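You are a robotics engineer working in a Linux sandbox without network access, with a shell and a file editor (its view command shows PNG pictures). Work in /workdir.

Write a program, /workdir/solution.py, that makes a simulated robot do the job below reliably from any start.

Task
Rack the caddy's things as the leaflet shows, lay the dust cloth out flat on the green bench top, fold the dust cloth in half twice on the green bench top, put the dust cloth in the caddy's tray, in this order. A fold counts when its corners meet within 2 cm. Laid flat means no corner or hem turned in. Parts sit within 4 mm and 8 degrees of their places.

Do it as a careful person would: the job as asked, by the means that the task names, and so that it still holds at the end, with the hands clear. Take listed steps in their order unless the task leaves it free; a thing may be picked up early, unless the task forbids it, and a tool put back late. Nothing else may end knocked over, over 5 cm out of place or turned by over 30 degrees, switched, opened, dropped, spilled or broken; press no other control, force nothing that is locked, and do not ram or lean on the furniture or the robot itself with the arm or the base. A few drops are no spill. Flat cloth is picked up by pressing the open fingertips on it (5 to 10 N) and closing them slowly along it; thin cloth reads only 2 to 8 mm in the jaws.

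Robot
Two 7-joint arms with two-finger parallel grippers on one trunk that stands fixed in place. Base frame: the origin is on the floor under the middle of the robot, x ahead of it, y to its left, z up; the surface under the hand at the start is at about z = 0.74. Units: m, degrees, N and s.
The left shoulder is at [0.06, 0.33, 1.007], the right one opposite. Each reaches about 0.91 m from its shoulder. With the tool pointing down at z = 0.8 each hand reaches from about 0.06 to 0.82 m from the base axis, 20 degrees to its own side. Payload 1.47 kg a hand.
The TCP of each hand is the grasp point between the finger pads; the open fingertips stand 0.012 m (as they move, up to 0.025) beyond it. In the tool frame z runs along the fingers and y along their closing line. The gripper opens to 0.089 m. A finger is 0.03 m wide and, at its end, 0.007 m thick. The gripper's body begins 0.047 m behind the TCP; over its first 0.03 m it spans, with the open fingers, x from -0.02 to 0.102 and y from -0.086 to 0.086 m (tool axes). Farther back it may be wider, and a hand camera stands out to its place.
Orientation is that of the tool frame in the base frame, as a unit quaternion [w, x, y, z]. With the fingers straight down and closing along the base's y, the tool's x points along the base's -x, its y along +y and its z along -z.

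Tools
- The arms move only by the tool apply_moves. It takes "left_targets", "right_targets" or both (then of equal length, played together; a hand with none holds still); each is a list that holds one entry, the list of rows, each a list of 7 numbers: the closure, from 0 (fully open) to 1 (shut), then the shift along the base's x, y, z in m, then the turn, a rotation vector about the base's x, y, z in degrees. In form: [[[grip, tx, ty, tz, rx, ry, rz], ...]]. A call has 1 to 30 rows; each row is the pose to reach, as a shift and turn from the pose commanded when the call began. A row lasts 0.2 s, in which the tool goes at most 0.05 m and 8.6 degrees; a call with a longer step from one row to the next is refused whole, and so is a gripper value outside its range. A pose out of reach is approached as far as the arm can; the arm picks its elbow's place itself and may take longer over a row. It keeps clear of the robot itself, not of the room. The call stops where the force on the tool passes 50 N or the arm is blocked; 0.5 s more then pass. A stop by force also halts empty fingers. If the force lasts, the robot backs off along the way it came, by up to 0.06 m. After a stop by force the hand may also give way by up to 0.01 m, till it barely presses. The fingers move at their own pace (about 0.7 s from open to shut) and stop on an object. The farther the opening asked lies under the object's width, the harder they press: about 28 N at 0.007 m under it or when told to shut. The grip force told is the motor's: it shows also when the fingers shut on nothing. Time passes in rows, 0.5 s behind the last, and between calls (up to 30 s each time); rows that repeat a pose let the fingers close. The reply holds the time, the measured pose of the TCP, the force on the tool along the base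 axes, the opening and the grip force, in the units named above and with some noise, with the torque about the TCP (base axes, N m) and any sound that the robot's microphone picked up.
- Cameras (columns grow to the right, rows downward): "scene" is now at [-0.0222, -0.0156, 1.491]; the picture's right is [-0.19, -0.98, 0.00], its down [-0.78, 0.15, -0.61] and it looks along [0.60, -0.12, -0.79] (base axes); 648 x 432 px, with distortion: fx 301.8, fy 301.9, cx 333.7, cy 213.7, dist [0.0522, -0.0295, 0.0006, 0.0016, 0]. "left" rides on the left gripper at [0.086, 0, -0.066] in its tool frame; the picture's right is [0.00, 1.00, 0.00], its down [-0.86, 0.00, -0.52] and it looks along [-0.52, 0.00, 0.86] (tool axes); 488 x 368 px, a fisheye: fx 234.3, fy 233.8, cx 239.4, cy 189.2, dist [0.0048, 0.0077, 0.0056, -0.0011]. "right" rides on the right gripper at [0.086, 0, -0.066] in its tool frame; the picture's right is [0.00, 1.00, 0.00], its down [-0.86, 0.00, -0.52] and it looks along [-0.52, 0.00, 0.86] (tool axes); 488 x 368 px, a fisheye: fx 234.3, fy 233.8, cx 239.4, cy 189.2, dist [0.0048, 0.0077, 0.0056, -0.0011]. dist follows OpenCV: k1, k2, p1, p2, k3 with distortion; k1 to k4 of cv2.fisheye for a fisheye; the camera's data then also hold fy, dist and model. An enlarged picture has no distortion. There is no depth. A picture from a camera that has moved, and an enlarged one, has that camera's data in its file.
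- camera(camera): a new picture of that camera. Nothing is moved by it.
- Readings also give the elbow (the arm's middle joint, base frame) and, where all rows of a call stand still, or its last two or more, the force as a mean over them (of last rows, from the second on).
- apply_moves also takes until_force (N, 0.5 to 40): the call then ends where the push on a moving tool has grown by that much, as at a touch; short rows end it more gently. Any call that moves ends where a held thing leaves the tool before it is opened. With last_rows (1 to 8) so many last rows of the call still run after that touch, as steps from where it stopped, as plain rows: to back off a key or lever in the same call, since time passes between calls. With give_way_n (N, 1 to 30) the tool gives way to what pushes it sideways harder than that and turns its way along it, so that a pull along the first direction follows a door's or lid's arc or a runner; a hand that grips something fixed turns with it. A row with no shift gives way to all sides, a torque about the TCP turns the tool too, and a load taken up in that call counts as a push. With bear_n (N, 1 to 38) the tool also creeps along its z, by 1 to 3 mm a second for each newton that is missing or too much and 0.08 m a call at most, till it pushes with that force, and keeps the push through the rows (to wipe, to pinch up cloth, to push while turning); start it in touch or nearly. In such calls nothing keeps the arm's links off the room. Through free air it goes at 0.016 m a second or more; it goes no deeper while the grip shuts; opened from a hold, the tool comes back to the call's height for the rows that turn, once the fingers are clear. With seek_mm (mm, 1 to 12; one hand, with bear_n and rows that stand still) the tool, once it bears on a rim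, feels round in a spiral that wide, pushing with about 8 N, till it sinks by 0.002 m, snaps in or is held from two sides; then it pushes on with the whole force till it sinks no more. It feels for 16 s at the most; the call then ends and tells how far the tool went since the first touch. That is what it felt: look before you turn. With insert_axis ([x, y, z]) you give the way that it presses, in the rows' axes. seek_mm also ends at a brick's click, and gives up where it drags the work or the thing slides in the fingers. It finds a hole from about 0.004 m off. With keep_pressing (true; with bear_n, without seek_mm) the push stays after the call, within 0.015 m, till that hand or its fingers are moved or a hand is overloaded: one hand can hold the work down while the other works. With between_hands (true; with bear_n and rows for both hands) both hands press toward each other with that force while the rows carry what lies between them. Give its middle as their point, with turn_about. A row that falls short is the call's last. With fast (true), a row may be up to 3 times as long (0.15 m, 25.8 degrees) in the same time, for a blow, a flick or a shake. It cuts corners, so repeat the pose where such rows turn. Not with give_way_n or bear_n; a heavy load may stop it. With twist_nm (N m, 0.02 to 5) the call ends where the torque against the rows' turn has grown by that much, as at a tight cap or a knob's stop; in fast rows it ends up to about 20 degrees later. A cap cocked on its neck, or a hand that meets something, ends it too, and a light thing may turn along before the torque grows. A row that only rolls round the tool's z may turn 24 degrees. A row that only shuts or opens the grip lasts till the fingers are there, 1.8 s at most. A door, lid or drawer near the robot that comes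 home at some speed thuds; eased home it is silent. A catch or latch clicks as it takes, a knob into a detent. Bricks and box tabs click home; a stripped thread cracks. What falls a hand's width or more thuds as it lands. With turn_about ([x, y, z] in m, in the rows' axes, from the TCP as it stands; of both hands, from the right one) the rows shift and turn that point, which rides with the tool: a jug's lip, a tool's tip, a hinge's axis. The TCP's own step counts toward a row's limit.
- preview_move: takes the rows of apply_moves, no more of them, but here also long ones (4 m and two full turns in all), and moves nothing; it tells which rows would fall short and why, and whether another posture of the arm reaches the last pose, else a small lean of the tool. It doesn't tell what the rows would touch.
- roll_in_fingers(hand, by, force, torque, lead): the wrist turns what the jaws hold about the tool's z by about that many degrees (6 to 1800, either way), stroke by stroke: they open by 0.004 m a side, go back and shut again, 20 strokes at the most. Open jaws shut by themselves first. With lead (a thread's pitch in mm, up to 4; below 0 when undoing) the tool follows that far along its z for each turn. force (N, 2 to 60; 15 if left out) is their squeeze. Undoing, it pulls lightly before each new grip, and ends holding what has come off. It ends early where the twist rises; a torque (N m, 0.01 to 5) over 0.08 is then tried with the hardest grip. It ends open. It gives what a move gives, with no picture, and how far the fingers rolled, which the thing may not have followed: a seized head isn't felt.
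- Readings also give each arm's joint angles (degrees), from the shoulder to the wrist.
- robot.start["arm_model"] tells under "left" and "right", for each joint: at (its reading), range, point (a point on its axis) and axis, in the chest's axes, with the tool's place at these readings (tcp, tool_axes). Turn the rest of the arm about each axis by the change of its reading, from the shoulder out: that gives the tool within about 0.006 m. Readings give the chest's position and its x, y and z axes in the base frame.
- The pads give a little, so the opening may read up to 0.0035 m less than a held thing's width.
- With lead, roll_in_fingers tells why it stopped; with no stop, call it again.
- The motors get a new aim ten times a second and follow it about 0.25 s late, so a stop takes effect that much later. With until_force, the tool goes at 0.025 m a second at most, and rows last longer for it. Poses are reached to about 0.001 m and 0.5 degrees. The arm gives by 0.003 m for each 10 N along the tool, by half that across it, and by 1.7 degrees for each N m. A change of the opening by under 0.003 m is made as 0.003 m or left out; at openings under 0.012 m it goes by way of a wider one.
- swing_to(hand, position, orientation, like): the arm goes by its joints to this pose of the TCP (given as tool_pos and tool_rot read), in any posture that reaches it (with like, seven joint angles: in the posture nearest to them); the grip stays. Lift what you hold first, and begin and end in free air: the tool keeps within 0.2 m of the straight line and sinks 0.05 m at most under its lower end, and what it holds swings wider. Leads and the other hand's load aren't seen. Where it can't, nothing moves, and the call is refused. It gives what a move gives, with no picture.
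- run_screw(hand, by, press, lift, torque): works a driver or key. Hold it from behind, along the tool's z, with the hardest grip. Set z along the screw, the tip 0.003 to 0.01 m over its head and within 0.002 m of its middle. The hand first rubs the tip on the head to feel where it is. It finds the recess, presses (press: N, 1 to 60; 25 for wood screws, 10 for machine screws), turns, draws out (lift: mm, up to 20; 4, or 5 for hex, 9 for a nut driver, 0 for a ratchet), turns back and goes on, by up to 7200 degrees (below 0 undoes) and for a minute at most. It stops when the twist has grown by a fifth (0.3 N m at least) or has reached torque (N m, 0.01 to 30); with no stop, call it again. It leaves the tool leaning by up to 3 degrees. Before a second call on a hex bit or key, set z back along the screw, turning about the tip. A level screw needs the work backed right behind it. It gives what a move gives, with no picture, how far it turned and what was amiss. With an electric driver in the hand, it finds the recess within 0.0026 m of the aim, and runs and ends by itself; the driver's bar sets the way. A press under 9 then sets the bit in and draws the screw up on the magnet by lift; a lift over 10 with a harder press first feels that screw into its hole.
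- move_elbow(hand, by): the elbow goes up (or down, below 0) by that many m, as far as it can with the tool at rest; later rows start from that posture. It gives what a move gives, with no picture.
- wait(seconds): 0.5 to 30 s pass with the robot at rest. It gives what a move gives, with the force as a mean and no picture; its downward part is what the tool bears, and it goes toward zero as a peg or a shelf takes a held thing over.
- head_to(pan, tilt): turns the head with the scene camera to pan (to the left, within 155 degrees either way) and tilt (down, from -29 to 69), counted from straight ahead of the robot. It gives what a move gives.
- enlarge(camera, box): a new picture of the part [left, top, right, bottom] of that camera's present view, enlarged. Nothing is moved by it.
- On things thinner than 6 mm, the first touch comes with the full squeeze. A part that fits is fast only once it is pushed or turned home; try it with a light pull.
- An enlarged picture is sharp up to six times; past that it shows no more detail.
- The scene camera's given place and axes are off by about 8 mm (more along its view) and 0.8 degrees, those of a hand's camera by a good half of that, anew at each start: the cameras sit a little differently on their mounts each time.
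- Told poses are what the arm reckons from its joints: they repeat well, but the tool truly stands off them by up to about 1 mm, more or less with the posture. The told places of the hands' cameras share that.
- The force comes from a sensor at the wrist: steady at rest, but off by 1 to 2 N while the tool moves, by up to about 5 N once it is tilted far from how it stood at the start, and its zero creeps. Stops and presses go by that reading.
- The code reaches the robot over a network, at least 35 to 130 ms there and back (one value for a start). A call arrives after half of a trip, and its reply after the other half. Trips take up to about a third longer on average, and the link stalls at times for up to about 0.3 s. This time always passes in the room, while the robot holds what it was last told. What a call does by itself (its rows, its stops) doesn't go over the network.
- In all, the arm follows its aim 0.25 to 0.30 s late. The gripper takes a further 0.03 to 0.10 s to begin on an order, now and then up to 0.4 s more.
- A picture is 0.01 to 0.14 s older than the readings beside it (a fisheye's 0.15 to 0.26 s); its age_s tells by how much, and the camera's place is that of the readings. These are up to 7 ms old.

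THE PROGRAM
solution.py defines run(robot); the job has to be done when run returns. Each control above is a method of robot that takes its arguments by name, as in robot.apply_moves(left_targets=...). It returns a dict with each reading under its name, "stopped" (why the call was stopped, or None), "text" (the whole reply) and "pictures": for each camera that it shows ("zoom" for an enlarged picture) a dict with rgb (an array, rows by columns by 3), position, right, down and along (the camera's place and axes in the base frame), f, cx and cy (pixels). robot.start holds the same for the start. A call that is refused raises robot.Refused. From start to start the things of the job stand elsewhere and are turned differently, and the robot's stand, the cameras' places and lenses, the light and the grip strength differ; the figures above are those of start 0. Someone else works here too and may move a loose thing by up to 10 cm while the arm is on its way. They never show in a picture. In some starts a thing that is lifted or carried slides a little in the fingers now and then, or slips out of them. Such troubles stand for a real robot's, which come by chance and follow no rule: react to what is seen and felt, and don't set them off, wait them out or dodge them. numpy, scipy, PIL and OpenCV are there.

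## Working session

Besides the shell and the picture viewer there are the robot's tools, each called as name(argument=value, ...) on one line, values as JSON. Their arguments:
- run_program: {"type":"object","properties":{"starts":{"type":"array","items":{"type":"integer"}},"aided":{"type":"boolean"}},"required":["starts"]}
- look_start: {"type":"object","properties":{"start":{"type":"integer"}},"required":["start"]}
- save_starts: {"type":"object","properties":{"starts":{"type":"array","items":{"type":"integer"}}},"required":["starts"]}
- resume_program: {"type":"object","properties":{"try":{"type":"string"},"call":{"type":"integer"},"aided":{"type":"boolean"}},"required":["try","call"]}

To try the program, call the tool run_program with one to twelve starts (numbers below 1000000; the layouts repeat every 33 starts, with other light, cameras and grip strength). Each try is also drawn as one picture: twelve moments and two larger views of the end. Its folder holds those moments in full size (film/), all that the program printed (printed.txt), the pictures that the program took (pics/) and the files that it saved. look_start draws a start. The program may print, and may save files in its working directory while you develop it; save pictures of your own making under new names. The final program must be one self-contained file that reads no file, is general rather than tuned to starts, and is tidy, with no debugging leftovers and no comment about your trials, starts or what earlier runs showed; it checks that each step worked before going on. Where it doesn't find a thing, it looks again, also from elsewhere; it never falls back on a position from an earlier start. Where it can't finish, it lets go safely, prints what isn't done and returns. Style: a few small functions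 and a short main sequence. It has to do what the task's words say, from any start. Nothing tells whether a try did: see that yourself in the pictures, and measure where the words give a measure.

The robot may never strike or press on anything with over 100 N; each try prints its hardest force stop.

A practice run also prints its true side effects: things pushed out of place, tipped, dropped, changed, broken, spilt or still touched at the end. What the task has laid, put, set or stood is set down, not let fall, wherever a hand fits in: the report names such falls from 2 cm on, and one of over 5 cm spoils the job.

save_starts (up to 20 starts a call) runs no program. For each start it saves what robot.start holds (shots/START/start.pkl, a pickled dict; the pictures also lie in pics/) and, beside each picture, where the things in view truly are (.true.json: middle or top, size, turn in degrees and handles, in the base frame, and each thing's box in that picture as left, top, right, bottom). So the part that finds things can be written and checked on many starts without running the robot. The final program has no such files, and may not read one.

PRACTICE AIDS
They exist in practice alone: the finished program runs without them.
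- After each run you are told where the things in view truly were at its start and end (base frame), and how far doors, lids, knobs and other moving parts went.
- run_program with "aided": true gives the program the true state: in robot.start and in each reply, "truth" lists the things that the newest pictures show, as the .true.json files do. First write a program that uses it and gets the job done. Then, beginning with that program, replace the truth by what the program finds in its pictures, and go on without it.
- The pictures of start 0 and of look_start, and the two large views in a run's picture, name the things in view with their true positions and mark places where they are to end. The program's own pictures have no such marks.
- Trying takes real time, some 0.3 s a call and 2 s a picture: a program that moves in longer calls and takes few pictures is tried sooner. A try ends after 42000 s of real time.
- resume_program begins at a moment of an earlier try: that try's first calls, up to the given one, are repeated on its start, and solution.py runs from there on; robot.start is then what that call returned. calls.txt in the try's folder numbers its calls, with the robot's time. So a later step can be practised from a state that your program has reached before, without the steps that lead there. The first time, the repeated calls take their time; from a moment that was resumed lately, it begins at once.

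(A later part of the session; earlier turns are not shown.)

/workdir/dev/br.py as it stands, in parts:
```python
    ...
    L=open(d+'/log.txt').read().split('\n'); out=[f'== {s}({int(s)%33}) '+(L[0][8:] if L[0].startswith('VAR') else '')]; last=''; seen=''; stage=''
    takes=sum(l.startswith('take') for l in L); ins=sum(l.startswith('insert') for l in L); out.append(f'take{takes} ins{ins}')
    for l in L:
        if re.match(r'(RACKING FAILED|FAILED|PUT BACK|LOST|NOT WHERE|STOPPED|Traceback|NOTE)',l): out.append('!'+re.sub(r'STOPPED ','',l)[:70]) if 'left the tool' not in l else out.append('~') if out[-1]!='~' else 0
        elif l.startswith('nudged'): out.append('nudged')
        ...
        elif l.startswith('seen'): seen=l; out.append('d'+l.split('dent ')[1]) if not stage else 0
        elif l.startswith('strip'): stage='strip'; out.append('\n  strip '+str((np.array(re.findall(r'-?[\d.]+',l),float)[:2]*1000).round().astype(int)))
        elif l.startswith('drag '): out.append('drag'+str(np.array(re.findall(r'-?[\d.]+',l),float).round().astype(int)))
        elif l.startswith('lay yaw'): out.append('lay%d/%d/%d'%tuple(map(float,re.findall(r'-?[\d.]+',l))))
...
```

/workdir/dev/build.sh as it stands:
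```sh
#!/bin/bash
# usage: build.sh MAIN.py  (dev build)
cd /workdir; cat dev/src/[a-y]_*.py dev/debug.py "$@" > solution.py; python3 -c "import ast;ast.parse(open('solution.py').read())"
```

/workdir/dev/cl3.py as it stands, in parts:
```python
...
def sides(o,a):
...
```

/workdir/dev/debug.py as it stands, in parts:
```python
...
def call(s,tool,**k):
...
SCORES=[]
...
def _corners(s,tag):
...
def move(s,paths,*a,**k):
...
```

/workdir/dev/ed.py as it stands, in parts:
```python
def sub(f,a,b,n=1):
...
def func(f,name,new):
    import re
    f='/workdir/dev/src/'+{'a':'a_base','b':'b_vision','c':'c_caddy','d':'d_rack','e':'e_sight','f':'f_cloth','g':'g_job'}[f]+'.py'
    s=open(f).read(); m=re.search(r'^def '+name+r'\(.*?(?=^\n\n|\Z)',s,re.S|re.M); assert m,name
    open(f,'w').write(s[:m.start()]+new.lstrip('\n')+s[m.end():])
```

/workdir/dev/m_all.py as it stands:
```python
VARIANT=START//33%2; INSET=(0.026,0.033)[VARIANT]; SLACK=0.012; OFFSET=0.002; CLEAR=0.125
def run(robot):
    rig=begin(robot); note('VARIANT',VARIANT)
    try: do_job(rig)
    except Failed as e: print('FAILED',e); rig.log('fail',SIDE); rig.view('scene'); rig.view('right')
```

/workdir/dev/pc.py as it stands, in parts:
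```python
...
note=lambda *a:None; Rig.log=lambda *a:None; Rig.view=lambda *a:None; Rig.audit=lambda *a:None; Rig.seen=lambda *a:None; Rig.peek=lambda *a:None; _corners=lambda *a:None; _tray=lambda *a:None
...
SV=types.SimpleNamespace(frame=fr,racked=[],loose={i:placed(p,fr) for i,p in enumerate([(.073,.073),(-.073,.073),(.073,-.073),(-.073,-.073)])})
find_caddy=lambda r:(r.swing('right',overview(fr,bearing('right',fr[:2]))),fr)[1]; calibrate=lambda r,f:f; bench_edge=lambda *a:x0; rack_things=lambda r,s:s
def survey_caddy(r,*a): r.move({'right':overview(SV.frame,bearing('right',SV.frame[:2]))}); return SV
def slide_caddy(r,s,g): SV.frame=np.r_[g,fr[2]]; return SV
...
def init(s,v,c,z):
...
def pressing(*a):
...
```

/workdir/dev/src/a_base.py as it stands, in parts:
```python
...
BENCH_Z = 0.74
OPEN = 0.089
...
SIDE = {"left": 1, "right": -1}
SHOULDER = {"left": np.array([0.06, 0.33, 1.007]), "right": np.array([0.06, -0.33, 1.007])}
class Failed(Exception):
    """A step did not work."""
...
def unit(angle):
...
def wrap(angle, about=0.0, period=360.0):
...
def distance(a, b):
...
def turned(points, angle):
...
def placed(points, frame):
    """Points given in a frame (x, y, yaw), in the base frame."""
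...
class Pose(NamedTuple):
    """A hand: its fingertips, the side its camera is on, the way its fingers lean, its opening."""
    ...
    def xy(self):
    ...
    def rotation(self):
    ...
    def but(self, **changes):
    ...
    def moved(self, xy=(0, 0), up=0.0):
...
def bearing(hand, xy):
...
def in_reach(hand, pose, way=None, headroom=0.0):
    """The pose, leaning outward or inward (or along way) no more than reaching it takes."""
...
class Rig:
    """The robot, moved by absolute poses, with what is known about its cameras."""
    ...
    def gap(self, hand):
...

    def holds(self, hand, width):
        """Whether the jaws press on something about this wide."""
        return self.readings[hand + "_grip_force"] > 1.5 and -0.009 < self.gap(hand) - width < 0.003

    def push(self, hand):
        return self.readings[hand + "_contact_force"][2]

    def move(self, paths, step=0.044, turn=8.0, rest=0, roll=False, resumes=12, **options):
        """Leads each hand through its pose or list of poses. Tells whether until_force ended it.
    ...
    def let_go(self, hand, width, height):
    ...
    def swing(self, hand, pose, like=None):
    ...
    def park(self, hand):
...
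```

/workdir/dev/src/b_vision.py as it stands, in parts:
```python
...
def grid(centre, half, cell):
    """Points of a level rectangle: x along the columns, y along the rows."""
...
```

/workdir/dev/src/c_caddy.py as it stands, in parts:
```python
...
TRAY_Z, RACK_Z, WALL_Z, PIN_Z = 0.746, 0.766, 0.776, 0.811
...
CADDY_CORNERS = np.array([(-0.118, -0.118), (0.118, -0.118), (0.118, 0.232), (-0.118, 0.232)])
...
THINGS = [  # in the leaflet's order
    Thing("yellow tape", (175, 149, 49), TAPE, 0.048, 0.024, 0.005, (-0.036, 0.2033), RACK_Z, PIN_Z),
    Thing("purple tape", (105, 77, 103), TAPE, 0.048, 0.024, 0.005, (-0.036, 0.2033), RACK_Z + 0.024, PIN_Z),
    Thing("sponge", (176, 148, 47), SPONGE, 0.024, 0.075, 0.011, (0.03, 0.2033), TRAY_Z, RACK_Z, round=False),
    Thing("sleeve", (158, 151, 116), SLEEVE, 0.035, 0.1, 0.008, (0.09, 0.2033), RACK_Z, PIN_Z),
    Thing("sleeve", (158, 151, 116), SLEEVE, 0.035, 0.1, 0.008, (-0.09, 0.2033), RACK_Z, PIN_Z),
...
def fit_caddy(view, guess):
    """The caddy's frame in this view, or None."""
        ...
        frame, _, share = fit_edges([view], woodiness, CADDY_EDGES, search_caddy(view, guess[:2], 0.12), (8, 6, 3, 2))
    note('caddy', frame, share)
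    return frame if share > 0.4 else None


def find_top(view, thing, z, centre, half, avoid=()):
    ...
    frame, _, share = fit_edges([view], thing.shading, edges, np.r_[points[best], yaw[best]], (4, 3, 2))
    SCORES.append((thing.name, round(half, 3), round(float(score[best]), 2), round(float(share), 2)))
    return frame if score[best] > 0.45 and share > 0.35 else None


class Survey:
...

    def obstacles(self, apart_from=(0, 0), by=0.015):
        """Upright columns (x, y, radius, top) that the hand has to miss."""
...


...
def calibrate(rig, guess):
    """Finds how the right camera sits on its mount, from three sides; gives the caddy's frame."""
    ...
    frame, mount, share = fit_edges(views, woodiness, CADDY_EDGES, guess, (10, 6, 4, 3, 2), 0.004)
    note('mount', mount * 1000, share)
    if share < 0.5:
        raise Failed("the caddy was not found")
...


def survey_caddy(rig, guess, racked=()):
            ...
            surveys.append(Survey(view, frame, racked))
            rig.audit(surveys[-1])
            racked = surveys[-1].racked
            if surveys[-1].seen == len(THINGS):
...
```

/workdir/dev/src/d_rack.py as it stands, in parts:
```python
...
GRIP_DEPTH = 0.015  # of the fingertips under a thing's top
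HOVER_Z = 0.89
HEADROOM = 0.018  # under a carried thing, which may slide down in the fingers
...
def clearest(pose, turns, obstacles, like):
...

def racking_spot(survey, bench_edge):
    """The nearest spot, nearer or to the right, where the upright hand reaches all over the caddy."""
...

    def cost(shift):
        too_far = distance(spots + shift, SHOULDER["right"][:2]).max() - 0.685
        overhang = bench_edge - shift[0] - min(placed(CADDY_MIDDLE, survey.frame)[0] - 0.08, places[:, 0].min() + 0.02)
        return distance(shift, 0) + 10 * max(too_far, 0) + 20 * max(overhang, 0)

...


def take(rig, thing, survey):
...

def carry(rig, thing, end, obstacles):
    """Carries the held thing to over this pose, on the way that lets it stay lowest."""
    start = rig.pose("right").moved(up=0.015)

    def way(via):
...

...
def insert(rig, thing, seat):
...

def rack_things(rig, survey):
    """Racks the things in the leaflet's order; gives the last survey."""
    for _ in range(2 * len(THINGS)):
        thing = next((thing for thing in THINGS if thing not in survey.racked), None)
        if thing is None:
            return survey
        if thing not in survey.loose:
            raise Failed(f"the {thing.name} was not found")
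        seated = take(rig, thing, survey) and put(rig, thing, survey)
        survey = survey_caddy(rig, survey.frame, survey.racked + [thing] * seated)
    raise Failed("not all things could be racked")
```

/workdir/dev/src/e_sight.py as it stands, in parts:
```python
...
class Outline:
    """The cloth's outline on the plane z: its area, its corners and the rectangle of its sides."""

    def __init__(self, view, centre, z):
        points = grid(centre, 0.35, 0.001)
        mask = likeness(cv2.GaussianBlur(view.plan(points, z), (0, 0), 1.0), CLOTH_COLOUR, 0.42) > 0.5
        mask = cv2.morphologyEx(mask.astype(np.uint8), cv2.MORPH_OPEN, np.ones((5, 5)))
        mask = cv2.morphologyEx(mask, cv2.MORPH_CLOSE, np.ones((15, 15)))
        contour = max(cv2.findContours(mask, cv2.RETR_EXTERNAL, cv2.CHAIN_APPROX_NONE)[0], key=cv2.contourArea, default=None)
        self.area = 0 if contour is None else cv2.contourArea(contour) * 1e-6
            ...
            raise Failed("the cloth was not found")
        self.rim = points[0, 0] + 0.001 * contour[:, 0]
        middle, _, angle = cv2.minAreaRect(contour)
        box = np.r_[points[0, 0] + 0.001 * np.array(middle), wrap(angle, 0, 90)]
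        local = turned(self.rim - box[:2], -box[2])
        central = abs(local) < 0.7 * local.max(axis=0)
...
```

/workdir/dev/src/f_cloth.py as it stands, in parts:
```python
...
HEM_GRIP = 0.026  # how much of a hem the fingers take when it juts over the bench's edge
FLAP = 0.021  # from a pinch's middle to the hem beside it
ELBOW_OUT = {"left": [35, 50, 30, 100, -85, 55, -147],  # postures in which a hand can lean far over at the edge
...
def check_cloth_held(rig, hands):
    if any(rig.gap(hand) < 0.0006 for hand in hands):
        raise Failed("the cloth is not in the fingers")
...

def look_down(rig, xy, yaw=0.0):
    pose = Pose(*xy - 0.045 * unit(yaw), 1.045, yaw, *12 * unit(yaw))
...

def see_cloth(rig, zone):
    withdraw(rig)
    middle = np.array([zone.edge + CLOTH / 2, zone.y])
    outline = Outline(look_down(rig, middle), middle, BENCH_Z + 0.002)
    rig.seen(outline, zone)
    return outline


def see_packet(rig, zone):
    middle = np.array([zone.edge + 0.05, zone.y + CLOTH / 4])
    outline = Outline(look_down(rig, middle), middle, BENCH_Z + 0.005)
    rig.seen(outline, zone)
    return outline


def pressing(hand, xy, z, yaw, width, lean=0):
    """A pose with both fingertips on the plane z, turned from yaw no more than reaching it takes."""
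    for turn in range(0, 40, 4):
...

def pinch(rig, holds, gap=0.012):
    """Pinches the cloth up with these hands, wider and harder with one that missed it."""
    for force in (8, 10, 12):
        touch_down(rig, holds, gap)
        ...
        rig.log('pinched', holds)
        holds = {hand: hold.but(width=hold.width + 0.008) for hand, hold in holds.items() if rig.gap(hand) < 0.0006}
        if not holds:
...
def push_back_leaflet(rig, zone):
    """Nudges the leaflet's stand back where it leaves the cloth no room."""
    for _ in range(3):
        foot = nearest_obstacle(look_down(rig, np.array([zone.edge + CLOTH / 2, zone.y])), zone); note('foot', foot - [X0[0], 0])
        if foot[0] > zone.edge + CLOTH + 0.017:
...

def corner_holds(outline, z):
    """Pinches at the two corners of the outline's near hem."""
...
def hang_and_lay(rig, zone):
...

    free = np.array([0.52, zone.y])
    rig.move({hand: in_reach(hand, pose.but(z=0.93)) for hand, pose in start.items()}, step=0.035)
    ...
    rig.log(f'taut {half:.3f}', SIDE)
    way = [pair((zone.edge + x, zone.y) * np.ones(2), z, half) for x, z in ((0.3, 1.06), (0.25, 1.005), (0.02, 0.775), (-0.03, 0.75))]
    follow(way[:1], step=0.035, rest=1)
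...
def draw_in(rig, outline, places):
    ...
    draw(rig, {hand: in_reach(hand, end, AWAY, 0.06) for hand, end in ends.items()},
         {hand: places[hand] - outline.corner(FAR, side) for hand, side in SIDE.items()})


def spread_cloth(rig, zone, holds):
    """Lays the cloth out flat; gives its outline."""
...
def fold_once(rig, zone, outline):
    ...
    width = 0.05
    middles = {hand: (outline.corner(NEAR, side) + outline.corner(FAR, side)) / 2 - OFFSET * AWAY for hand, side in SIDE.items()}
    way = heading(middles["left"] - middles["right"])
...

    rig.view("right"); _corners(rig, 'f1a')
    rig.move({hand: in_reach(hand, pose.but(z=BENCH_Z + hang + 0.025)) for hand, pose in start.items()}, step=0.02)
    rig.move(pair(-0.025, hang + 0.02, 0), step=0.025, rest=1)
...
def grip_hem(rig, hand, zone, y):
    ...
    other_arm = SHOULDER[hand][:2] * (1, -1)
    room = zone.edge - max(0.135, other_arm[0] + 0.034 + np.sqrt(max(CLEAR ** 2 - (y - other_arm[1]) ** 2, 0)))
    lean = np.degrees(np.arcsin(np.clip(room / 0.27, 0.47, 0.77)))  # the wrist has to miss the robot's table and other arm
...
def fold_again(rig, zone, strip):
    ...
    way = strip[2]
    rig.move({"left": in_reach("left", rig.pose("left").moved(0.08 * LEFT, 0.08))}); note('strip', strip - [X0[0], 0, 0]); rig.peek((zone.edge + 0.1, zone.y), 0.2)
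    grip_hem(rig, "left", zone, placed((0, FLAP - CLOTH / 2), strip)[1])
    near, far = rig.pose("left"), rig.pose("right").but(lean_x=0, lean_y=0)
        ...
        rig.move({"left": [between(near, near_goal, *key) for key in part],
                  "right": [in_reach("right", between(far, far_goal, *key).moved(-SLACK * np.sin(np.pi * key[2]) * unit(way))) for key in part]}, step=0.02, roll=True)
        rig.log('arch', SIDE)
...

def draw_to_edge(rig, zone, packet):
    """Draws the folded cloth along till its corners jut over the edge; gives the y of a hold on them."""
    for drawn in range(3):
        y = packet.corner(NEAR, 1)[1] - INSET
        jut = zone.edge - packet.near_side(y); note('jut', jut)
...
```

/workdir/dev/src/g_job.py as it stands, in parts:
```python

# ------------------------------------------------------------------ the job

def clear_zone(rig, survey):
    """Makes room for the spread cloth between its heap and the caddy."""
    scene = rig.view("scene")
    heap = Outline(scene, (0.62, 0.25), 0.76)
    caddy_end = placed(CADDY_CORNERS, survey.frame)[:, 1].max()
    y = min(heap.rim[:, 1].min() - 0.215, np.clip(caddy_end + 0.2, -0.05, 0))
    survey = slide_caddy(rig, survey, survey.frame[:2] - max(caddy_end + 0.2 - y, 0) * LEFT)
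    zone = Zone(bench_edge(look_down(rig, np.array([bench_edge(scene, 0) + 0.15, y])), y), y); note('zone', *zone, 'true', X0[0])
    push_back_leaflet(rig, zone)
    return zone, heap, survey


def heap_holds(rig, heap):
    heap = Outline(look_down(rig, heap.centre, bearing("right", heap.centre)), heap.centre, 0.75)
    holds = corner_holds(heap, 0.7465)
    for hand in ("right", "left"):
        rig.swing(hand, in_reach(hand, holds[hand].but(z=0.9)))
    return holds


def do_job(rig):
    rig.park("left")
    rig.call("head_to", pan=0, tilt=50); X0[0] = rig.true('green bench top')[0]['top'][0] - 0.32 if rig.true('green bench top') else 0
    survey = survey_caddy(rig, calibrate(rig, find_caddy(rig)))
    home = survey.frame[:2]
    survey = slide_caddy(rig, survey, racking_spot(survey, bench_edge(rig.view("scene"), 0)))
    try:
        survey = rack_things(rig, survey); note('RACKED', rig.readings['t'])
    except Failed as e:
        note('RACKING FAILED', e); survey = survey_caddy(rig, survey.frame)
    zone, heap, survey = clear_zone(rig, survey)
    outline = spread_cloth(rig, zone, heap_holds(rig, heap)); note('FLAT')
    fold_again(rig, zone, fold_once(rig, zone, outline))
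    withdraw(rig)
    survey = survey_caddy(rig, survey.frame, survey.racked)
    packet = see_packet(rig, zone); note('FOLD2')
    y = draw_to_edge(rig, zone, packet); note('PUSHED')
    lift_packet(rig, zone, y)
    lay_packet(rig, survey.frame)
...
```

```bash
cd /workdir/dev; mkdir -p old027; cp src/*.py debug.py m_all.py old027/; cat > l.py <<'E'
from ed import *
import re
# ---- a
sub('a','import re\n','import re\nfrom contextlib import suppress\n')
sub('a','''        return self.readings[hand + "_grip_force"] > 1.5 and -0.009 < self.gap(hand) - width < 0.003
''','''        return self.readings[hand + "_grip_force"] > 1.5 and 0.6 * width < self.gap(hand) < width + 0.003

    def holds_any(self, hand):
        return self.gap(hand) > max(self.widths[hand], 0) + 0.0006
''')
sub('a','''
    def push(self, hand):
        return self.readings[hand + "_contact_force"][2]
''','')
# ---- c
sub('c',"    note('caddy', frame, share)\n",'')
sub('c',"    SCORES.append((thing.name, round(half, 3), round(float(score[best]), 2), round(float(share), 2)))\n",'')
sub('c',"    note('mount', mount * 1000, share)\n",'')
sub('c',"            rig.audit(surveys[-1])\n",'')
sub('c','''    def obstacles(self''','''    def follow(self, frame):
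        """Takes note that the caddy, with all in it, now stands at this frame."""
        turn = frame[2] - self.frame[2]
        self.loose = {thing: np.r_[frame[:2] + turned(spot[:2] - self.frame[:2], turn), spot[2] + turn]
                      for thing, spot in self.loose.items()}
        self.frame = frame

    def obstacles(self''')
# ---- d
s=open('src/d_rack.py').read()
s=''.join(l for l in s.splitlines(True) if not re.match(r'\s*(note\(|rig\.log\(|rig\.check\()',l))
open('src/d_rack.py','w').write(s)
func('d','put','''
def over_place(rig, thing, survey):
    """Carries the held thing to over its place; gives the pose in which it will sit there."""
    for _ in range(3):
        now, place = rig.pose("right"), placed(thing.place, survey.frame)
        seat = Pose(*place, thing.seat + thing.height - GRIP_DEPTH, survey.frame[2], width=thing.width + 0.01)
        seat = clearest(seat, range(0, 360, 5 if thing.round else 180), survey.obstacles(place), now.yaw).but(width=now.width)
        carry(rig, thing, seat.moved(up=thing.entry - thing.seat + HEADROOM), survey)
        frame = fit_caddy(rig.view("right"), survey.frame)
        shift = np.zeros(2) if frame is None else placed(thing.place, frame) - place
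        if distance(shift, 0) < 0.006:
            break
        survey.follow(frame)
    return seat.moved(0.7 * shift)


def put(rig, thing, survey):
    """Sets the held thing down in its place or, failing that, back where it stood; tells whether it went in."""
    grasp = rig.pose("right")
    seated = insert(rig, thing, over_place(rig, thing, survey))
    if not seated and rig.holds("right", thing.width):
        back = grasp.moved(survey.loose[thing][:2] - grasp.xy)
        carry(rig, thing, back.moved(up=HEADROOM), survey)
        rig.move({"right": back.moved(up=-0.012)}, step=0.002, until_force=3)
    rig.let_go("right", thing.width + 0.01, HOVER_Z)
    return seated
''')
sub('d','def carry(rig, thing, end, obstacles):','def carry(rig, thing, end, survey):')
sub('d','''    start = rig.pose("right").moved(up=0.015)
''','''    start, obstacles = rig.pose("right").moved(up=0.015), survey.obstacles(survey.loose[thing][:2])
''')
func('d','rack_things','''
def rack_things(rig, survey):
    """Racks the things in the leaflet's order; gives the last survey."""
    edge = bench_edge(rig.view("scene"), 0)
    for _ in range(2 * len(THINGS)):
        survey = slide_caddy(rig, survey, racking_spot(survey, edge))
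        thing = next((thing for thing in THINGS if thing not in survey.racked), None)
        if thing is None:
            return survey
        if thing not in survey.loose:
            raise Failed(f"the {thing.name} was not found")
        seated = take(rig, thing, survey) and put(rig, thing, survey)
        survey = survey_caddy(rig, survey.frame, survey.racked + [thing] * seated)
    raise Failed("not all things could be racked")
''')
sub('d','def racking_spot(survey, bench_edge):','def racking_spot(survey, edge):')
sub('d','overhang = bench_edge - shift','overhang = edge - shift')
# ---- e
sub('e','''    """The cloth's outline on the plane z: its area, its corners and the rectangle of its sides."""

    def __init__(self, view, centre, z):
        points = grid(centre, 0.35, 0.001)
''','''    """The cloth's outline on the plane z: its area, its corners and the rectangle of its sides.

    Wood in the shade is nearly as orange, so the window (centre, half, yaw) should leave the caddy out.
    """

    def __init__(self, view, centre, half, z, yaw=0.0):
        points = placed(grid(0, half, 0.001), np.r_[centre, yaw])
''')
sub('e','''        self.rim = points[0, 0] + 0.001 * contour[:, 0]
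        middle, _, angle = cv2.minAreaRect(contour)
        box = np.r_[points[0, 0] + 0.001 * np.array(middle), wrap(angle, 0, 90)]
''','''        self.rim = points[contour[:, 0, 1], contour[:, 0, 0]]
        middle, _, angle = cv2.minAreaRect(np.float32(1000 * self.rim))
        box = np.r_[np.array(middle) / 1000, wrap(angle, 0, 90)]
''')
# ---- f
s=open('src/f_cloth.py').read()
s=s.replace('''    rig.view("right"); _corners(rig, 'f1a')\n''','')
s=re.sub(r'; (note|rig\.log|rig\.peek)\(.*','',s)
s=''.join(l for l in s.splitlines(True) if not re.match(r'\s*(note\(|rig\.log\(|rig\.peek\(|rig\.seen\()',l))
open('src/f_cloth.py','w').write(s)
sub('f','FLAP = 0.021 ','INSET = 0.03  # from the folded cloth\'s corners to the hold on its hems\nFLAP = 0.021 ')
sub('f',' - OFFSET * AWAY',' - 0.002 * AWAY'); sub('f','CLEAR ** 2','0.125 ** 2'); sub('f','-SLACK *','-0.012 *')
sub('f','''    if any(rig.gap(hand) < 0.0006 for hand in hands):''','''    if not all(map(rig.holds_any, hands)):''')
sub('f','''if rig.gap(hand) < 0.0006}''','''if not rig.holds_any(hand)}''')
sub('f','for force in (8, 10, 12):','for force in (8, 9, 10):')
sub('f','def pinch(rig, holds, gap=0.012):','def pinch(rig, holds, gap):')
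sub('f','''                for hand, side in SIDE.items()})
    start, hang''','''                for hand, side in SIDE.items()}, gap=0.012)
    start, hang''')
func('f','look_down','''
def set_down(rig):
    """Lowers whatever the hands hold till it touches, and lets it go."""
    loaded = poses(rig, filter(rig.holds_any, SIDE))
    if loaded:
        rig.move({hand: in_reach(hand, pose.but(z=min(pose.z, BENCH_Z + 0.012))) for hand, pose in loaded.items()}, until_force=3)
    for hand in SIDE:
        rig.let_go(hand, min(rig.gap(hand) + 0.015, OPEN), HOVER_Z)


def look_down(rig, xy, yaw=0.0, hand="right"):
    pose = Pose(*xy - 0.045 * unit(yaw), 1.045, yaw, *12 * unit(yaw))
    too_far = distance(pose.xy, SHOULDER[hand][:2]) - 0.82
    rig.move({hand: in_reach(hand, pose.moved(-max(too_far, 0) * unit(yaw)), unit(yaw))}, rest=1)
    return rig.view(hand, VIEW_BOX)


def find_heap(rig):
    return Outline(rig.view("scene"), (0.62, 0.15), (0.35, 0.45), 0.76)
''')
func('f','see_cloth','''
def see_cloth(rig, zone):
    withdraw(rig)
    middle = np.array([zone.edge + CLOTH / 2, zone.y])
    return Outline(look_down(rig, middle), middle, CLOTH / 2 + 0.04, BENCH_Z + 0.002)


def see_strip(rig, zone):
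    """Looks at the cloth after its first fold, with the left hand."""
    pose = rig.pose("left")
    rig.move({"left": in_reach("left", pose.moved(0.03 * LEFT, 0.08))})
    view = look_down(rig, np.array([zone.edge + 0.04, zone.y + 0.12]), hand="left")
    strip = Outline(view, (zone.edge + 0.08, zone.y + 0.02), (0.14, 0.2), BENCH_Z + 0.004)
    if strip.size[0] > CLOTH / 2 + 0.02:
        raise Failed("the hems of the first fold do not meet")
    return strip
''')
func('f','see_packet','''
def see_packet(rig, zone):
    """Looks at the cloth after its second fold."""
    middle = np.array([zone.edge + 0.05, zone.y + CLOTH / 4])
    packet = Outline(look_down(rig, middle), middle, 0.2, BENCH_Z + 0.005)
    if packet.size.max() > CLOTH / 2 + 0.02:
        raise Failed("the hems of the second fold do not meet")
    return packet
''')
func('f','corner_holds','''
def pinch_corners(rig, xy):
    """Pinches up the two near corners of the cloth that lies about xy."""
    heap = Outline(look_down(rig, xy, bearing("right", xy)), xy, 0.25, 0.75)
    holds = {hand: pressing(hand, heap.corner(NEAR, side) + turned((0.029, -side * inset), heap.yaw), 0.7465, heap.yaw + 92, 0.045, lean)
             for (hand, side), inset, lean in zip(SIDE.items(), (0.01, 0.02), (0, 30))}
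    for hand in ("right", "left"):
        rig.swing(hand, in_reach(hand, holds[hand].but(z=0.9)))
    pinch(rig, holds, gap=0.03)
''')
sub('f','''    free = np.array([0.52, zone.y])''','''    free = np.array([0.52, zone.y + 0.01])  # the right hand holds farther from its side than the left one''')
sub('f','pair((zone.edge + x, zone.y) * np.ones(2), z, half)','pair(np.array([zone.edge + x, free[1]]), z, half)')
func('f','draw_in','''
def draw_in(rig, zone):
    """Draws the laid cloth by its far corners till it is all on the bench; gives its outline."""
    places = {hand: np.array([zone.edge + CLOTH + 0.006, zone.y + side * (CLOTH / 2 - 0.002)]) for hand, side in SIDE.items()}
    ends = {hand: in_reach(hand, Pose(*places[hand] - (0.024, side * 0.028), BENCH_Z + 0.004, -90 * side, 10, 0, 0), AWAY, 0.06)
            for hand, side in SIDE.items()}
    for drawn in range(3):
        outline = see_cloth(rig, zone)
        shifts = {hand: places[hand] - outline.corner(FAR, side) for hand, side in SIDE.items()}
        if drawn == 2 or distance(list(shifts.values()), 0).max() < 0.012:
            return outline
        draw(rig, ends, shifts)
''')
func('f','spread_cloth','''
def spread_cloth(rig, zone):
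    """Lays the cloth out flat; gives its outline."""
    for _ in range(3):
        with suppress(Failed):
            pinch_corners(rig, find_heap(rig).centre)
            hang_and_lay(rig, zone)
            outline = draw_in(rig, zone)
            if outline.dent() < 0.016:
                return outline
        set_down(rig)
        withdraw(rig)
        rig.park("left")
    raise Failed("the cloth would not lie flat")
''')
sub('f','''    rig.move({"left": in_reach("left", rig.pose("left").moved(0.08 * LEFT, 0.08))})\n''','''    see_strip(rig, zone)\n''')
sub('f','for drawn in range(3):\n        y = packet','for _ in range(3):\n        y = packet')
sub('f','def draw_to_edge(rig, zone, packet):','def draw_to_edge(rig, zone, packet):')
open('src/g_job.py','w').write('''

# ------------------------------------------------------------------ the job

def clear_zone(rig, survey):
    """Makes room for the spread cloth between its heap and the caddy; gives that zone and the new survey."""
    caddy_limit = placed(CADDY_CORNERS, survey.frame)[:, 1].max() + CLOTH / 2 + 0.05
    y = min(find_heap(rig).rim[:, 1].min() - CLOTH / 2 - 0.045, np.clip(caddy_limit, -0.05, 0))
    rough_edge = bench_edge(rig.view("scene"), 0)
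    survey = slide_caddy(rig, survey, survey.frame[:2] - max(caddy_limit - y, 0) * LEFT)
    zone = Zone(bench_edge(look_down(rig, np.array([rough_edge + 0.15, y])), y), y)
    push_back_leaflet(rig, zone)
    return zone, survey


def fold_twice(rig, zone, outline):
    """Folds the spread cloth; gives the outline of the packet."""
    fold_again(rig, zone, fold_once(rig, zone, outline))
    withdraw(rig)
    return see_packet(rig, zone)


def stow_packet(rig, zone, survey):
    """Lays the folded cloth in the caddy's tray; gives the survey made before."""
    survey = survey_caddy(rig, survey.frame, survey.racked)
    lift_packet(rig, zone, draw_to_edge(rig, zone))
    lay_packet(rig, survey.frame)
    tray = survey.frame[:2]
    laid = Outline(look_down(rig, tray, bearing("right", tray)), tray, 0.105, TRAY_Z + 0.005, survey.frame[2])
    if laid.area < 0.15 * CLOTH ** 2:
        raise Failed("the cloth does not lie in the tray")
    return survey


def do_job(rig):
    """Does the steps one after another, pausing after each."""
    rig.park("left")
    rig.call("head_to", pan=0, tilt=50)
    survey = survey_caddy(rig, calibrate(rig, find_caddy(rig)))
    home = survey.frame[:2]
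    survey = rack_things(rig, survey)
    yield
    zone, survey = clear_zone(rig, survey)
    outline = spread_cloth(rig, zone)
    yield
    fold_twice(rig, zone, outline)
    yield
    survey = stow_packet(rig, zone, survey)
    yield
    slide_caddy(rig, survey, home)
    yield


def run(robot):
    rig = Rig(robot)
    to_do = ["rack the things", "lay the cloth flat", "fold it twice", "put it in the tray", "slide the caddy back"]
    try:
        for _ in do_job(rig):
            to_do.pop(0)
    except Exception as failure:
        print(f"Stopped, because {failure}. Not done: {', '.join(to_do)}.")
        with suppress(Failed):
            set_down(rig)
    for hand in SIDE:
        with suppress(Failed):
            rig.park(hand)
''')
func('f','draw_to_edge','''
def draw_to_edge(rig, zone):
    """Draws the folded cloth along till its corners jut over the edge; gives the y of a hold on them."""
    for _ in range(3):
        packet = see_packet(rig, zone)
        y = packet.corner(NEAR, 1)[1] - INSET
        jut = zone.edge - packet.near_side(y)
        if jut > HEM_GRIP - 0.005:
            return y
        end = in_reach("right", Pose(zone.edge + 0.022, y - 0.015, BENCH_Z + 0.008, 90, 10, 0, 0), AWAY, 0.06)
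        draw(rig, {"right": end}, {"right": (jut - HEM_GRIP) * AWAY})
        rig.move({"right": rig.pose("right").moved(up=0.04)}, step=0.015)
    raise Failed("the folded cloth would not slide to the edge")
''')
E
./py l.py; grep -n "note(\|rig.log\|peek\|_corners(rig, '\|X0\|SCORES" src/*.py; cat kcheck.py fake.py pc.py | head -150
```

```text
"""Kinematic check of solution.py with perception stubbed by the given patch file."""
import sys,os; sys.path.insert(0,'/workdir/dev')
from fake import *
for i in map(int,sys.argv[2:]):
    os.makedirs(f'/tmp/f/start{i}',exist_ok=True);os.chdir(f'/tmp/f/start{i}');ns={};exec(open('/workdir/solution.py').read(),ns);f=Fake(i);ns['F']=f;exec(open(sys.argv[1]).read(),ns);ns['run'](f);print(i,'t',round(f.r['t']),'calls',f.calls,'bad',f.bad)
"""Kinematic stand-in for the robot: checks calls for form, step limits and reach; no physics."""
import sys,os,pickle,json,numpy as np
sys.path.insert(0,'/workdir/dev')
from scipy.spatial.transform import Rotation as Rot
import kin,cam
class Fake:
    class Refused(Exception):pass
    def __init__(s,i):
        s.start=pickle.load(open(f'/workdir/shots/{i%33}/start.pkl','rb'));s.r={k:v for k,v in s.start.items()};s.start['truth']=s.r['truth']=list(cam.truth(i).values());s.A=kin.arms(i%33);s.calls=0;s.bad=0
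    def pose(s,h):
        w,x,y,z=s.r[h+'_tool_rot'];return np.array(s.r[h+'_tool_pos']),Rot.from_quat([x,y,z,w])
    def set(s,h,p,R,q0=None):
        q,e=s.A[h].ik(p,R.as_matrix(),s.r[h+'_joint angles'] if q0 is None else q0)
        if e>0.002: s.bad+=1;print('UNREACHABLE call',s.calls,h,p.round(3),round(e,3),q.round()) if s.bad<2 else 0
        x,y,z,w=R.as_quat();s.r[h+'_tool_pos']=p.tolist();s.r[h+'_tool_rot']=[w,x,y,z];s.r[h+'_joint angles']=q.tolist()
    def clear(s):
        P=[]
        for h in s.A:
            t,R,pts,_=s.A[h].fk(np.array(s.r[h+'_joint angles']));c=[pts[3],pts[5],pts[6],t-0.06*R[:,2]]
            P.append(np.concatenate([np.linspace(a,b,8) for a,b in zip(c,c[1:])]))
        d=np.linalg.norm(P[0][:,None]-P[1],axis=2).min()
        if d<0.13: print('ARMS CLOSE call',s.calls,round(d,3),[f.name for f in __import__('traceback').extract_stack()][2:5])
    def apply_moves(s,**k):
        s.calls+=1
        for h in s.A:
            if h+'_targets' in k:
                rows=np.array(k[h+'_targets'][0]);assert 1<=len(rows)<=30 and np.isfinite(rows).all();p,R=s.pose(h);a=np.zeros(7)
                for r in rows:
                    assert np.linalg.norm(r[1:4]-a[1:4])<=0.05 and np.degrees((Rot.from_rotvec(r[4:],degrees=True)*Rot.from_rotvec(a[4:],degrees=True).inv()).magnitude())<=8.6,(a,r);a=r
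                    s.set(h,p+r[1:4],Rot.from_rotvec(r[4:],degrees=True)*R)
        s.clear();s.r['t']+=0.2*len(rows)+0.6;return dict(s.r)
    def swing_to(s,hand,position,orientation,like=None):
        s.calls+=1;w,x,y,z=orientation;s.set(hand,np.array(position),Rot.from_quat([x,y,z,w]),like);s.clear();s.r['t']+=3;return dict(s.r)
    def enlarge(s,**k): s.calls+=1;return dict(s.r,pictures={'zoom':s.start['pictures']['scene']})
    def __getattr__(s,n): return lambda **k: dict(s.r)
if __name__=='__main__':
    for i in map(int,sys.argv[1:]):
        os.makedirs(f'/tmp/f/start{i}',exist_ok=True);os.chdir(f'/tmp/f/start{i}');ns={};exec(open('/workdir/solution.py').read(),ns);f=Fake(i)
        if 'look' in ns:
            old=ns['look']
            def look(g,c,tag,r=0):
                old(g,c,tag);c=np.array(c);g.c=c
                return np.array([[c[0]+a,c[1]+b,0.74] for a,b in((.165,.17),(-.165,.17),(-.165,-.17),(.165,-.17))])
            ns['outline']=lambda g,z:g.c[:2]+np.array([[np.cos(t),np.sin(t)] for t in np.linspace(0,6.28,200)]).clip(-.6,.6)*.15
            ns['look']=look;ns['Rig'].cloth=lambda *a:np.zeros((4,3));ns['spreadof']=lambda C:5;f.r['right_gripper_width']=0.004
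        ns['held']=lambda *a:True;ns['touch']=lambda *a:None;next(t for t in f.r['truth'] if t['name']=='dust cloth')['lies_open']=1;ns['Rig'].log=lambda *a:None;ns['run'](f);print(i,'t',round(f.r['t']),'calls',f.calls)
import types
note=lambda *a:None; Rig.log=lambda *a:None; Rig.view=lambda *a:None; Rig.audit=lambda *a:None; Rig.seen=lambda *a:None; Rig.peek=lambda *a:None; _corners=lambda *a:None; _tray=lambda *a:None
Rig.gap=lambda *a:0.003; Rig.holds=lambda *a:True
T=[t for t in F.r['truth'] if t['name']=="caddy's tray"][0]; fr=np.r_[T['top'][:2],T['yaw']]
CL=[t for t in F.r['truth'] if t['name']=="dust cloth"][0]; HC=np.array(CL['own_corners'])[:,:2]; x0=[t for t in F.r['truth'] if t['name']=="green bench top"][0]['top'][0]-.32
SV=types.SimpleNamespace(frame=fr,racked=[],loose={i:placed(p,fr) for i,p in enumerate([(.073,.073),(-.073,.073),(.073,-.073),(-.073,-.073)])})
find_caddy=lambda r:(r.swing('right',overview(fr,bearing('right',fr[:2]))),fr)[1]; calibrate=lambda r,f:f; bench_edge=lambda *a:x0; rack_things=lambda r,s:s
def survey_caddy(r,*a): r.move({'right':overview(SV.frame,bearing('right',SV.frame[:2]))}); return SV
def slide_caddy(r,s,g): SV.frame=np.r_[g,fr[2]]; return SV
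NO=[0]
def nearest_obstacle(v,z):
    NO[0]+=1; Z[0]=z; return np.array([x0+(.33 if NO[0]==1 else .4),z.y+.1])
N=[0]; Z=[0]
def init(s,v,c,z):
    k=N[0]; N[0]+=1; s.area=.1
    if k<2: s.centre=HC.mean(0); s.yaw=heading(HC[0]-HC[1]); s.size=np.array([.2,.2]); s.rim=HC; return
    cx,cy,a,b,t=[(.1,0,.32,.34,0),(.176,0,.34,.34,0),(.085,.095,.17,.17,-6),(.052,.095,.17,.17,0)][min(k-2,3)]
    s.centre=np.array([x0+cx,Z[0].y+cy]); s.yaw=t; s.size=np.array([a,b]); s.rim=s.centre+turned(s.size/2*np.array([(1,1),(1,-1),(-1,-1),(-1,1)]),t)
Outline.__init__=init; Outline.near_side=lambda s,y:s.centre[0]-.08
_mv=Rig.move
def mv(s,p,*a,**k):
    b=F.bad; F.bad=min(F.bad,0); r=_mv(s,p,*a,**k)
    if F.bad: print('   in',sys._getframe(1).f_code.co_name,sys._getframe(2).f_code.co_name,F.bad)
    F.bad+=b; return r or 'until_force' in k
Rig.move=mv
_pr=pressing
def pressing(*a):
    p=_pr(*a)
    if abs(p.yaw-a[3])>1 or np.hypot(p.lean_x,p.lean_y)>40: print('PRESS',START,a[0],round(p.yaw-a[3]),round(np.hypot(p.lean_x,p.lean_y)))
    return p
```

```bash
cd /workdir/dev; cat ../runs/02[457]_start*/log.txt | grep "^pinched\|^taut\|^hem\|^arch\|^laid" | grep -o "w0.[0-9]* g[0-9.]*" | awk '{print substr($2,2), $1}' | sort -n | head -5
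cat > debug.py <<'E'


import os,sys
np.set_printoptions(suppress=True,precision=4,linewidth=200)
START=int('0'+''.join(c for c in os.getcwd().split('start')[-1].split('_')[0] if c.isdigit()))
X0=[0]; SCORES=[]
def note(*a): print(*[round(float(x),4) if isinstance(x,(float,np.floating)) else x for x in a])
def _log(s,tag='',hands=('right',)):
    r=s.readings; print(f"{tag} t={r['t']}",*[f"{h[0]}:{np.round(s.pose(h)[:3],4).tolist()} {np.round(s.pose(h)[3:6]).tolist()} F{r[h+'_contact_force']} T{r[h+'_torque']} w{r[h+'_gripper_width']} g{r[h+'_grip_force']}" for h in hands],r.get('sound',''))
def _true(s,n): return [t for t in s.readings.get('truth',[]) if t['name']==n]
def _items(s): return [t for t in s.readings.get('truth',[]) if any(w in t['name'] for w in('pot','tape','sleeve','sponge')) and 'goal' not in t['name']]
def _audit(s,sv):
    print('survey t',s.readings['t'],'racked',len(sv.racked),'loose',len(sv.loose),sv.frame)
    T=_true(s,"caddy's tray")
    if T:
        f=np.r_[T[0]['top'][:2],T[0]['yaw']]; print('  cerr',((sv.frame-f)[:2]*1000).round(1),round(wrap(sv.frame[2]-f[2]),1),'items',' '.join(f"{t['name'][:2]}{tuple(int(round(x)) for x in turned(t['centre'][:2]-f[:2],-f[2])*1000)}".replace(' ','')+(f"T{t['tilt']}" if t['tilt']>3 else '') for t in sorted(_items(s),key=lambda t:t['name'])))
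        for th,sp in sv.loose.items():
            c=[t for t in _items(s) if all(w in t['name'] for w in th.name.split())]
            e=min([distance(t['centre'][:2],sp[:2]) for t in c],default=9)
            if e>0.006: print('NOTE WRONG',th.name,round(e,4))
def _corners(s,tag):
    T=_true(s,'dust cloth')
    if T:
        C=np.array(T[0]['own_corners']); x0=X0[0]
        print(' ',tag,'true',((C-[x0,0,.74])*1000).round().astype(int).tolist(),'top',T[0]['top_z'],'open',T[0]['lies_open'],'spread',round(1000*max(distance(a[:2],b[:2]) for a in C for b in C)))
def _seen(s,o):
    print('seen t',s.readings['t'],'c',((o.centre-[X0[0],0])*1000).round(),'size',(o.size*1000).round(),'yaw',round(o.yaw,1),'area',round(o.area/CLOTH**2,3),'dent',round(o.dent()*1000)); _corners(s,'')
def _tray(s,tag):
    T=_true(s,'dust cloth'); K=_true(s,"caddy's tray")
    if T and K:
        C=np.array(T[0]['own_corners']); L=np.c_[turned(C[:,:2]-K[0]['top'][:2],-K[0]['yaw']),C[:,2]-.746]
        print(tag,'t',s.readings['t'],'true',(L*1000).round().astype(int).tolist(),'top',T[0]['top_z'],'open',T[0]['lies_open'],'spread',round(1000*max(distance(a,b) for a in C for b in C)))
def after(name,owner=None):
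    def deco(hook):
        old=getattr(owner,name) if owner else globals()[name]
        def wrapped(*a,**k):
            try: r=old(*a,**k)
            except Failed as e:
                if not hasattr(e,'told'): e.told=1; print('FAILED in',name,e)
                raise
            hook(r,*a,**k); return r
        setattr(owner,name,wrapped) if owner else globals().__setitem__(name,wrapped)
    return deco
RIG=[0]
@after('__init__',Rig)
def _(r,s,robot):
    RIG[0]=s
    if '/runs/' in os.getcwd(): sys.stdout=open('log.txt','w',buffering=1)
    note('VARIANT',globals().get('VARIANT',0)); T=_true(s,'green bench top'); X0[0]=T[0]['top'][0]-.32 if T else 0
@after('call',Rig)
def _(r,s,tool,**k):
    if r.get('stopped') and 'as much as' not in r['stopped']: print('STOPPED',r['stopped'][:120])
@after('move',Rig)
def _(r,s,paths,*a,**k):
    if not k.get('until_force') and not k.get('bear_n'):
        for h,p in paths.items():
            p=Pose(*np.atleast_2d(p)[-1]); q=s.pose(h); e=distance(p[:3],q[:3]); t=np.degrees((p.rotation*q.rotation.inv()).magnitude())
            if e>0.008 or t>2: print('SHORT',h,sys._getframe(2).f_code.co_name,np.round(p,3),round(e,3),round(t),s.readings[h+'_joint angles'])
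@after('__init__',Survey)
def _(r,sv,*a): _audit(RIG[0],sv)
@after('calibrate')
def _(r,s,g): note('mount',s.mounts['right']*1000)
@after('take')
def _(r,s,thing,sv): _log(s,f'take {thing.name} {r}')
@after('insert')
def _(r,s,thing,seat): _log(s,'insert ok' if r else 'PUT BACK' if s.holds('right',thing.width) else 'LOST')
@after('rack_things')
def _(r,s,sv): note('RACKED',s.readings['t'])
@after('clear_zone')
def _(r,s,sv): note('zone',*r[0],'true',X0[0])
@after('nearest_obstacle')
def _(r,v,z): note('nudged' if r[0]<=z.edge+CLOTH+.017 else 'foot',r-[X0[0],0])
@after('pinch')
def _(r,s,holds,gap): _log(s,'pinched',holds)
@after('hang_and_lay')
def _(r,s,z): note('taut')
@after('see_cloth')
def _(r,s,z): _seen(s,r)
@after('spread_cloth')
def _(r,s,z): note('FLAT')
@after('see_strip')
def _(r,s,z): note('strip',np.r_[r.centre-[X0[0],0],r.yaw],'size',(r.size*1000).round(),'corners',*(((r.corner(NEAR,k)-[X0[0],0])*1000).round() for k in (1,-1))); _corners(s,'peek')
@after('grip_hem')
def _(r,s,hand,z,y): _log(s,'hem',[hand])
@after('see_packet')
def _(r,s,z): _seen(s,r)
@after('fold_twice')
def _(r,s,z,o): note('FOLD2')
@after('draw_to_edge')
def _(r,s,z): note('PUSHED')
@after('stow_packet')
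def _(r,s,z,sv): _tray(s,'INTRAY')
@after('set_down')
def _(r,s): note('NOTE set down')
_run=run
def run(robot):
    _run(robot); s=RIG[0]; s.view('scene'); _tray(s,'HOME')
E
cat > l.py <<'E'
from ed import *
sub('a','''        return self.gap(hand) > max(self.widths[hand], 0) + 0.0006''','''        return self.readings[hand + "_grip_force"] > 1 and self.gap(hand) > self.widths[hand] + 0.0006''')
s=open('pc.py').read()
s=s.replace("def init(s,v,c,z):","def init(s,v,c,half,z,yaw=0):").replace("if k<2:","if k<3:").replace("[(.1,0,.32,.34,0),(.176,0,.34,.34,0),(.085,.095,.17,.17,-6),(.052,.095,.17,.17,0)][min(k-2,3)]","[(.1,0,.32,.34,0),(.176,0,.34,.34,0),(.08,0,.17,.34,0),(.085,.095,.17,.17,-6),(.085,.095,.17,.17,-6),(.052,.095,.17,.17,0)][min(k-3,5)]")
s=s.replace("rack_things=lambda r,s:s","rack_things=lambda r,s:slide_caddy(r,s,racking_spot(s,x0)); Rig.holds_any=lambda *a:True").replace("Rig.gap=","_seen=lambda *a:None; _log=lambda *a:None; Rig.gap=").replace("sys._getframe(1).f_code.co_name,sys._getframe(2)","sys._getframe(1).f_code.co_name,sys._getframe(2)")
open('pc.py','w').write(s)
E
./py l.py; echo > m_all.py; ./build.sh dev/m_all.py; seq 0 32 | xargs -P8 -n1 ./py kcheck.py /workdir/dev/pc.py 2>&1 | grep -v "bad 0\|PRESS\|call 7 \|push_back\|VARIANT" | cut -c1-150 | sort | uniq -c | sort -rn | head -40
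```

```text
0.0 w0.0122
2.4 w0.0031
2.5 w0.0027
2.5 w0.0032
2.6 w0.0029
      1 UNREACHABLE call 63 left [0.265 0.111 0.798] 0.007 [  8. -27.  54. 179. -11.  -3. -30.]
      1 ARMS CLOSE call 56 0.122 ['run', 'do_job', 'wrapped']
      1 ARMS CLOSE call 54 0.13 ['run', 'do_job', 'wrapped']
      1 ARMS CLOSE call 54 0.129 ['run', 'do_job', 'wrapped']
      1 ARMS CLOSE call 54 0.122 ['run', 'do_job', 'wrapped']
      1 29 t 214 calls 89 bad 2
      1 25 t 214 calls 88 bad 2
      1 17 t 215 calls 88 bad 2
      1 14 t 214 calls 89 bad 7
      1    in free_hem fold_again 7
```

```bash
cd /workdir/dev; cat > l.py <<'E'
from ed import *
sub('a','''
    def holds_any(self, hand):
        return self.readings[hand + "_grip_force"] > 1 and self.gap(hand) > self.widths[hand] + 0.0006
''','''
    def empty(self, hand):
        """Whether the fingers have shut on nothing."""
        return self.gap(hand) < 0.0006
''')
sub('a','''        return self.readings[hand + "_grip_force"] > 1.5 and 0.6''','''        return self.presses(hand) and 0.6''')
sub('a','''    def holds(self''','''    def presses(self, hand):
        return self.readings[hand + "_grip_force"] > 1.5

    def holds(self''')
sub('f','if not all(map(rig.holds_any, hands)):','if any(map(rig.empty, hands)):')
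sub('f','if not rig.holds_any(hand)}','if rig.empty(hand)}')
sub('f','poses(rig, filter(rig.holds_any, SIDE))','poses(rig, [hand for hand in SIDE if rig.presses(hand) and not rig.empty(hand)])')
sub('fake.py',"[f.name for f in __import__('traceback').extract_stack()][2:5]","[f.name for f in __import__('traceback').extract_stack() if f.name not in('wrapped','mv','move','_play','call','apply_moves','clear')][-3:]")
E
./py l.py; ./build.sh dev/m_all.py; seq 0 32 | xargs -P8 -n1 ./py kcheck.py /workdir/dev/pc.py 2>&1 | grep "ARMS" | cut -c1-150; cat br.py | head -3 >/dev/null; cat > l.py <<'E'
from ed import *
sub('br.py',"elif l.startswith('strip'): stage='strip'; out.append('\\n  strip '+str((np.array(re.findall(r'-?[\\d.]+',l),float)[:2]*1000).round().astype(int)))","elif l.startswith('strip'): stage='strip'; out.append('\\n  strip '+re.sub(r'[ .]+',' ',l.split('size')[1]).replace('corners','').replace('[ ','[').replace(' ]',']').strip())")
sub('br.py',"ins=sum(l.startswith('insert') for l in L); out.append(f'take{takes} ins{ins}')","out.append(f'take{takes}')")
sub('br.py',"RACKING FAILED|","Stopped|")
E
./py l.py
```

```text
ARMS CLOSE call 54 0.129 ['grip_hem', 'swing', 'swing_to']
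ARMS CLOSE call 54 0.13 ['grip_hem', 'swing', 'swing_to']
ARMS CLOSE call 56 0.122 ['fold_twice', 'fold_again', 'grip_hem']
ARMS CLOSE call 54 0.122 ['grip_hem', 'swing', 'swing_to']
```

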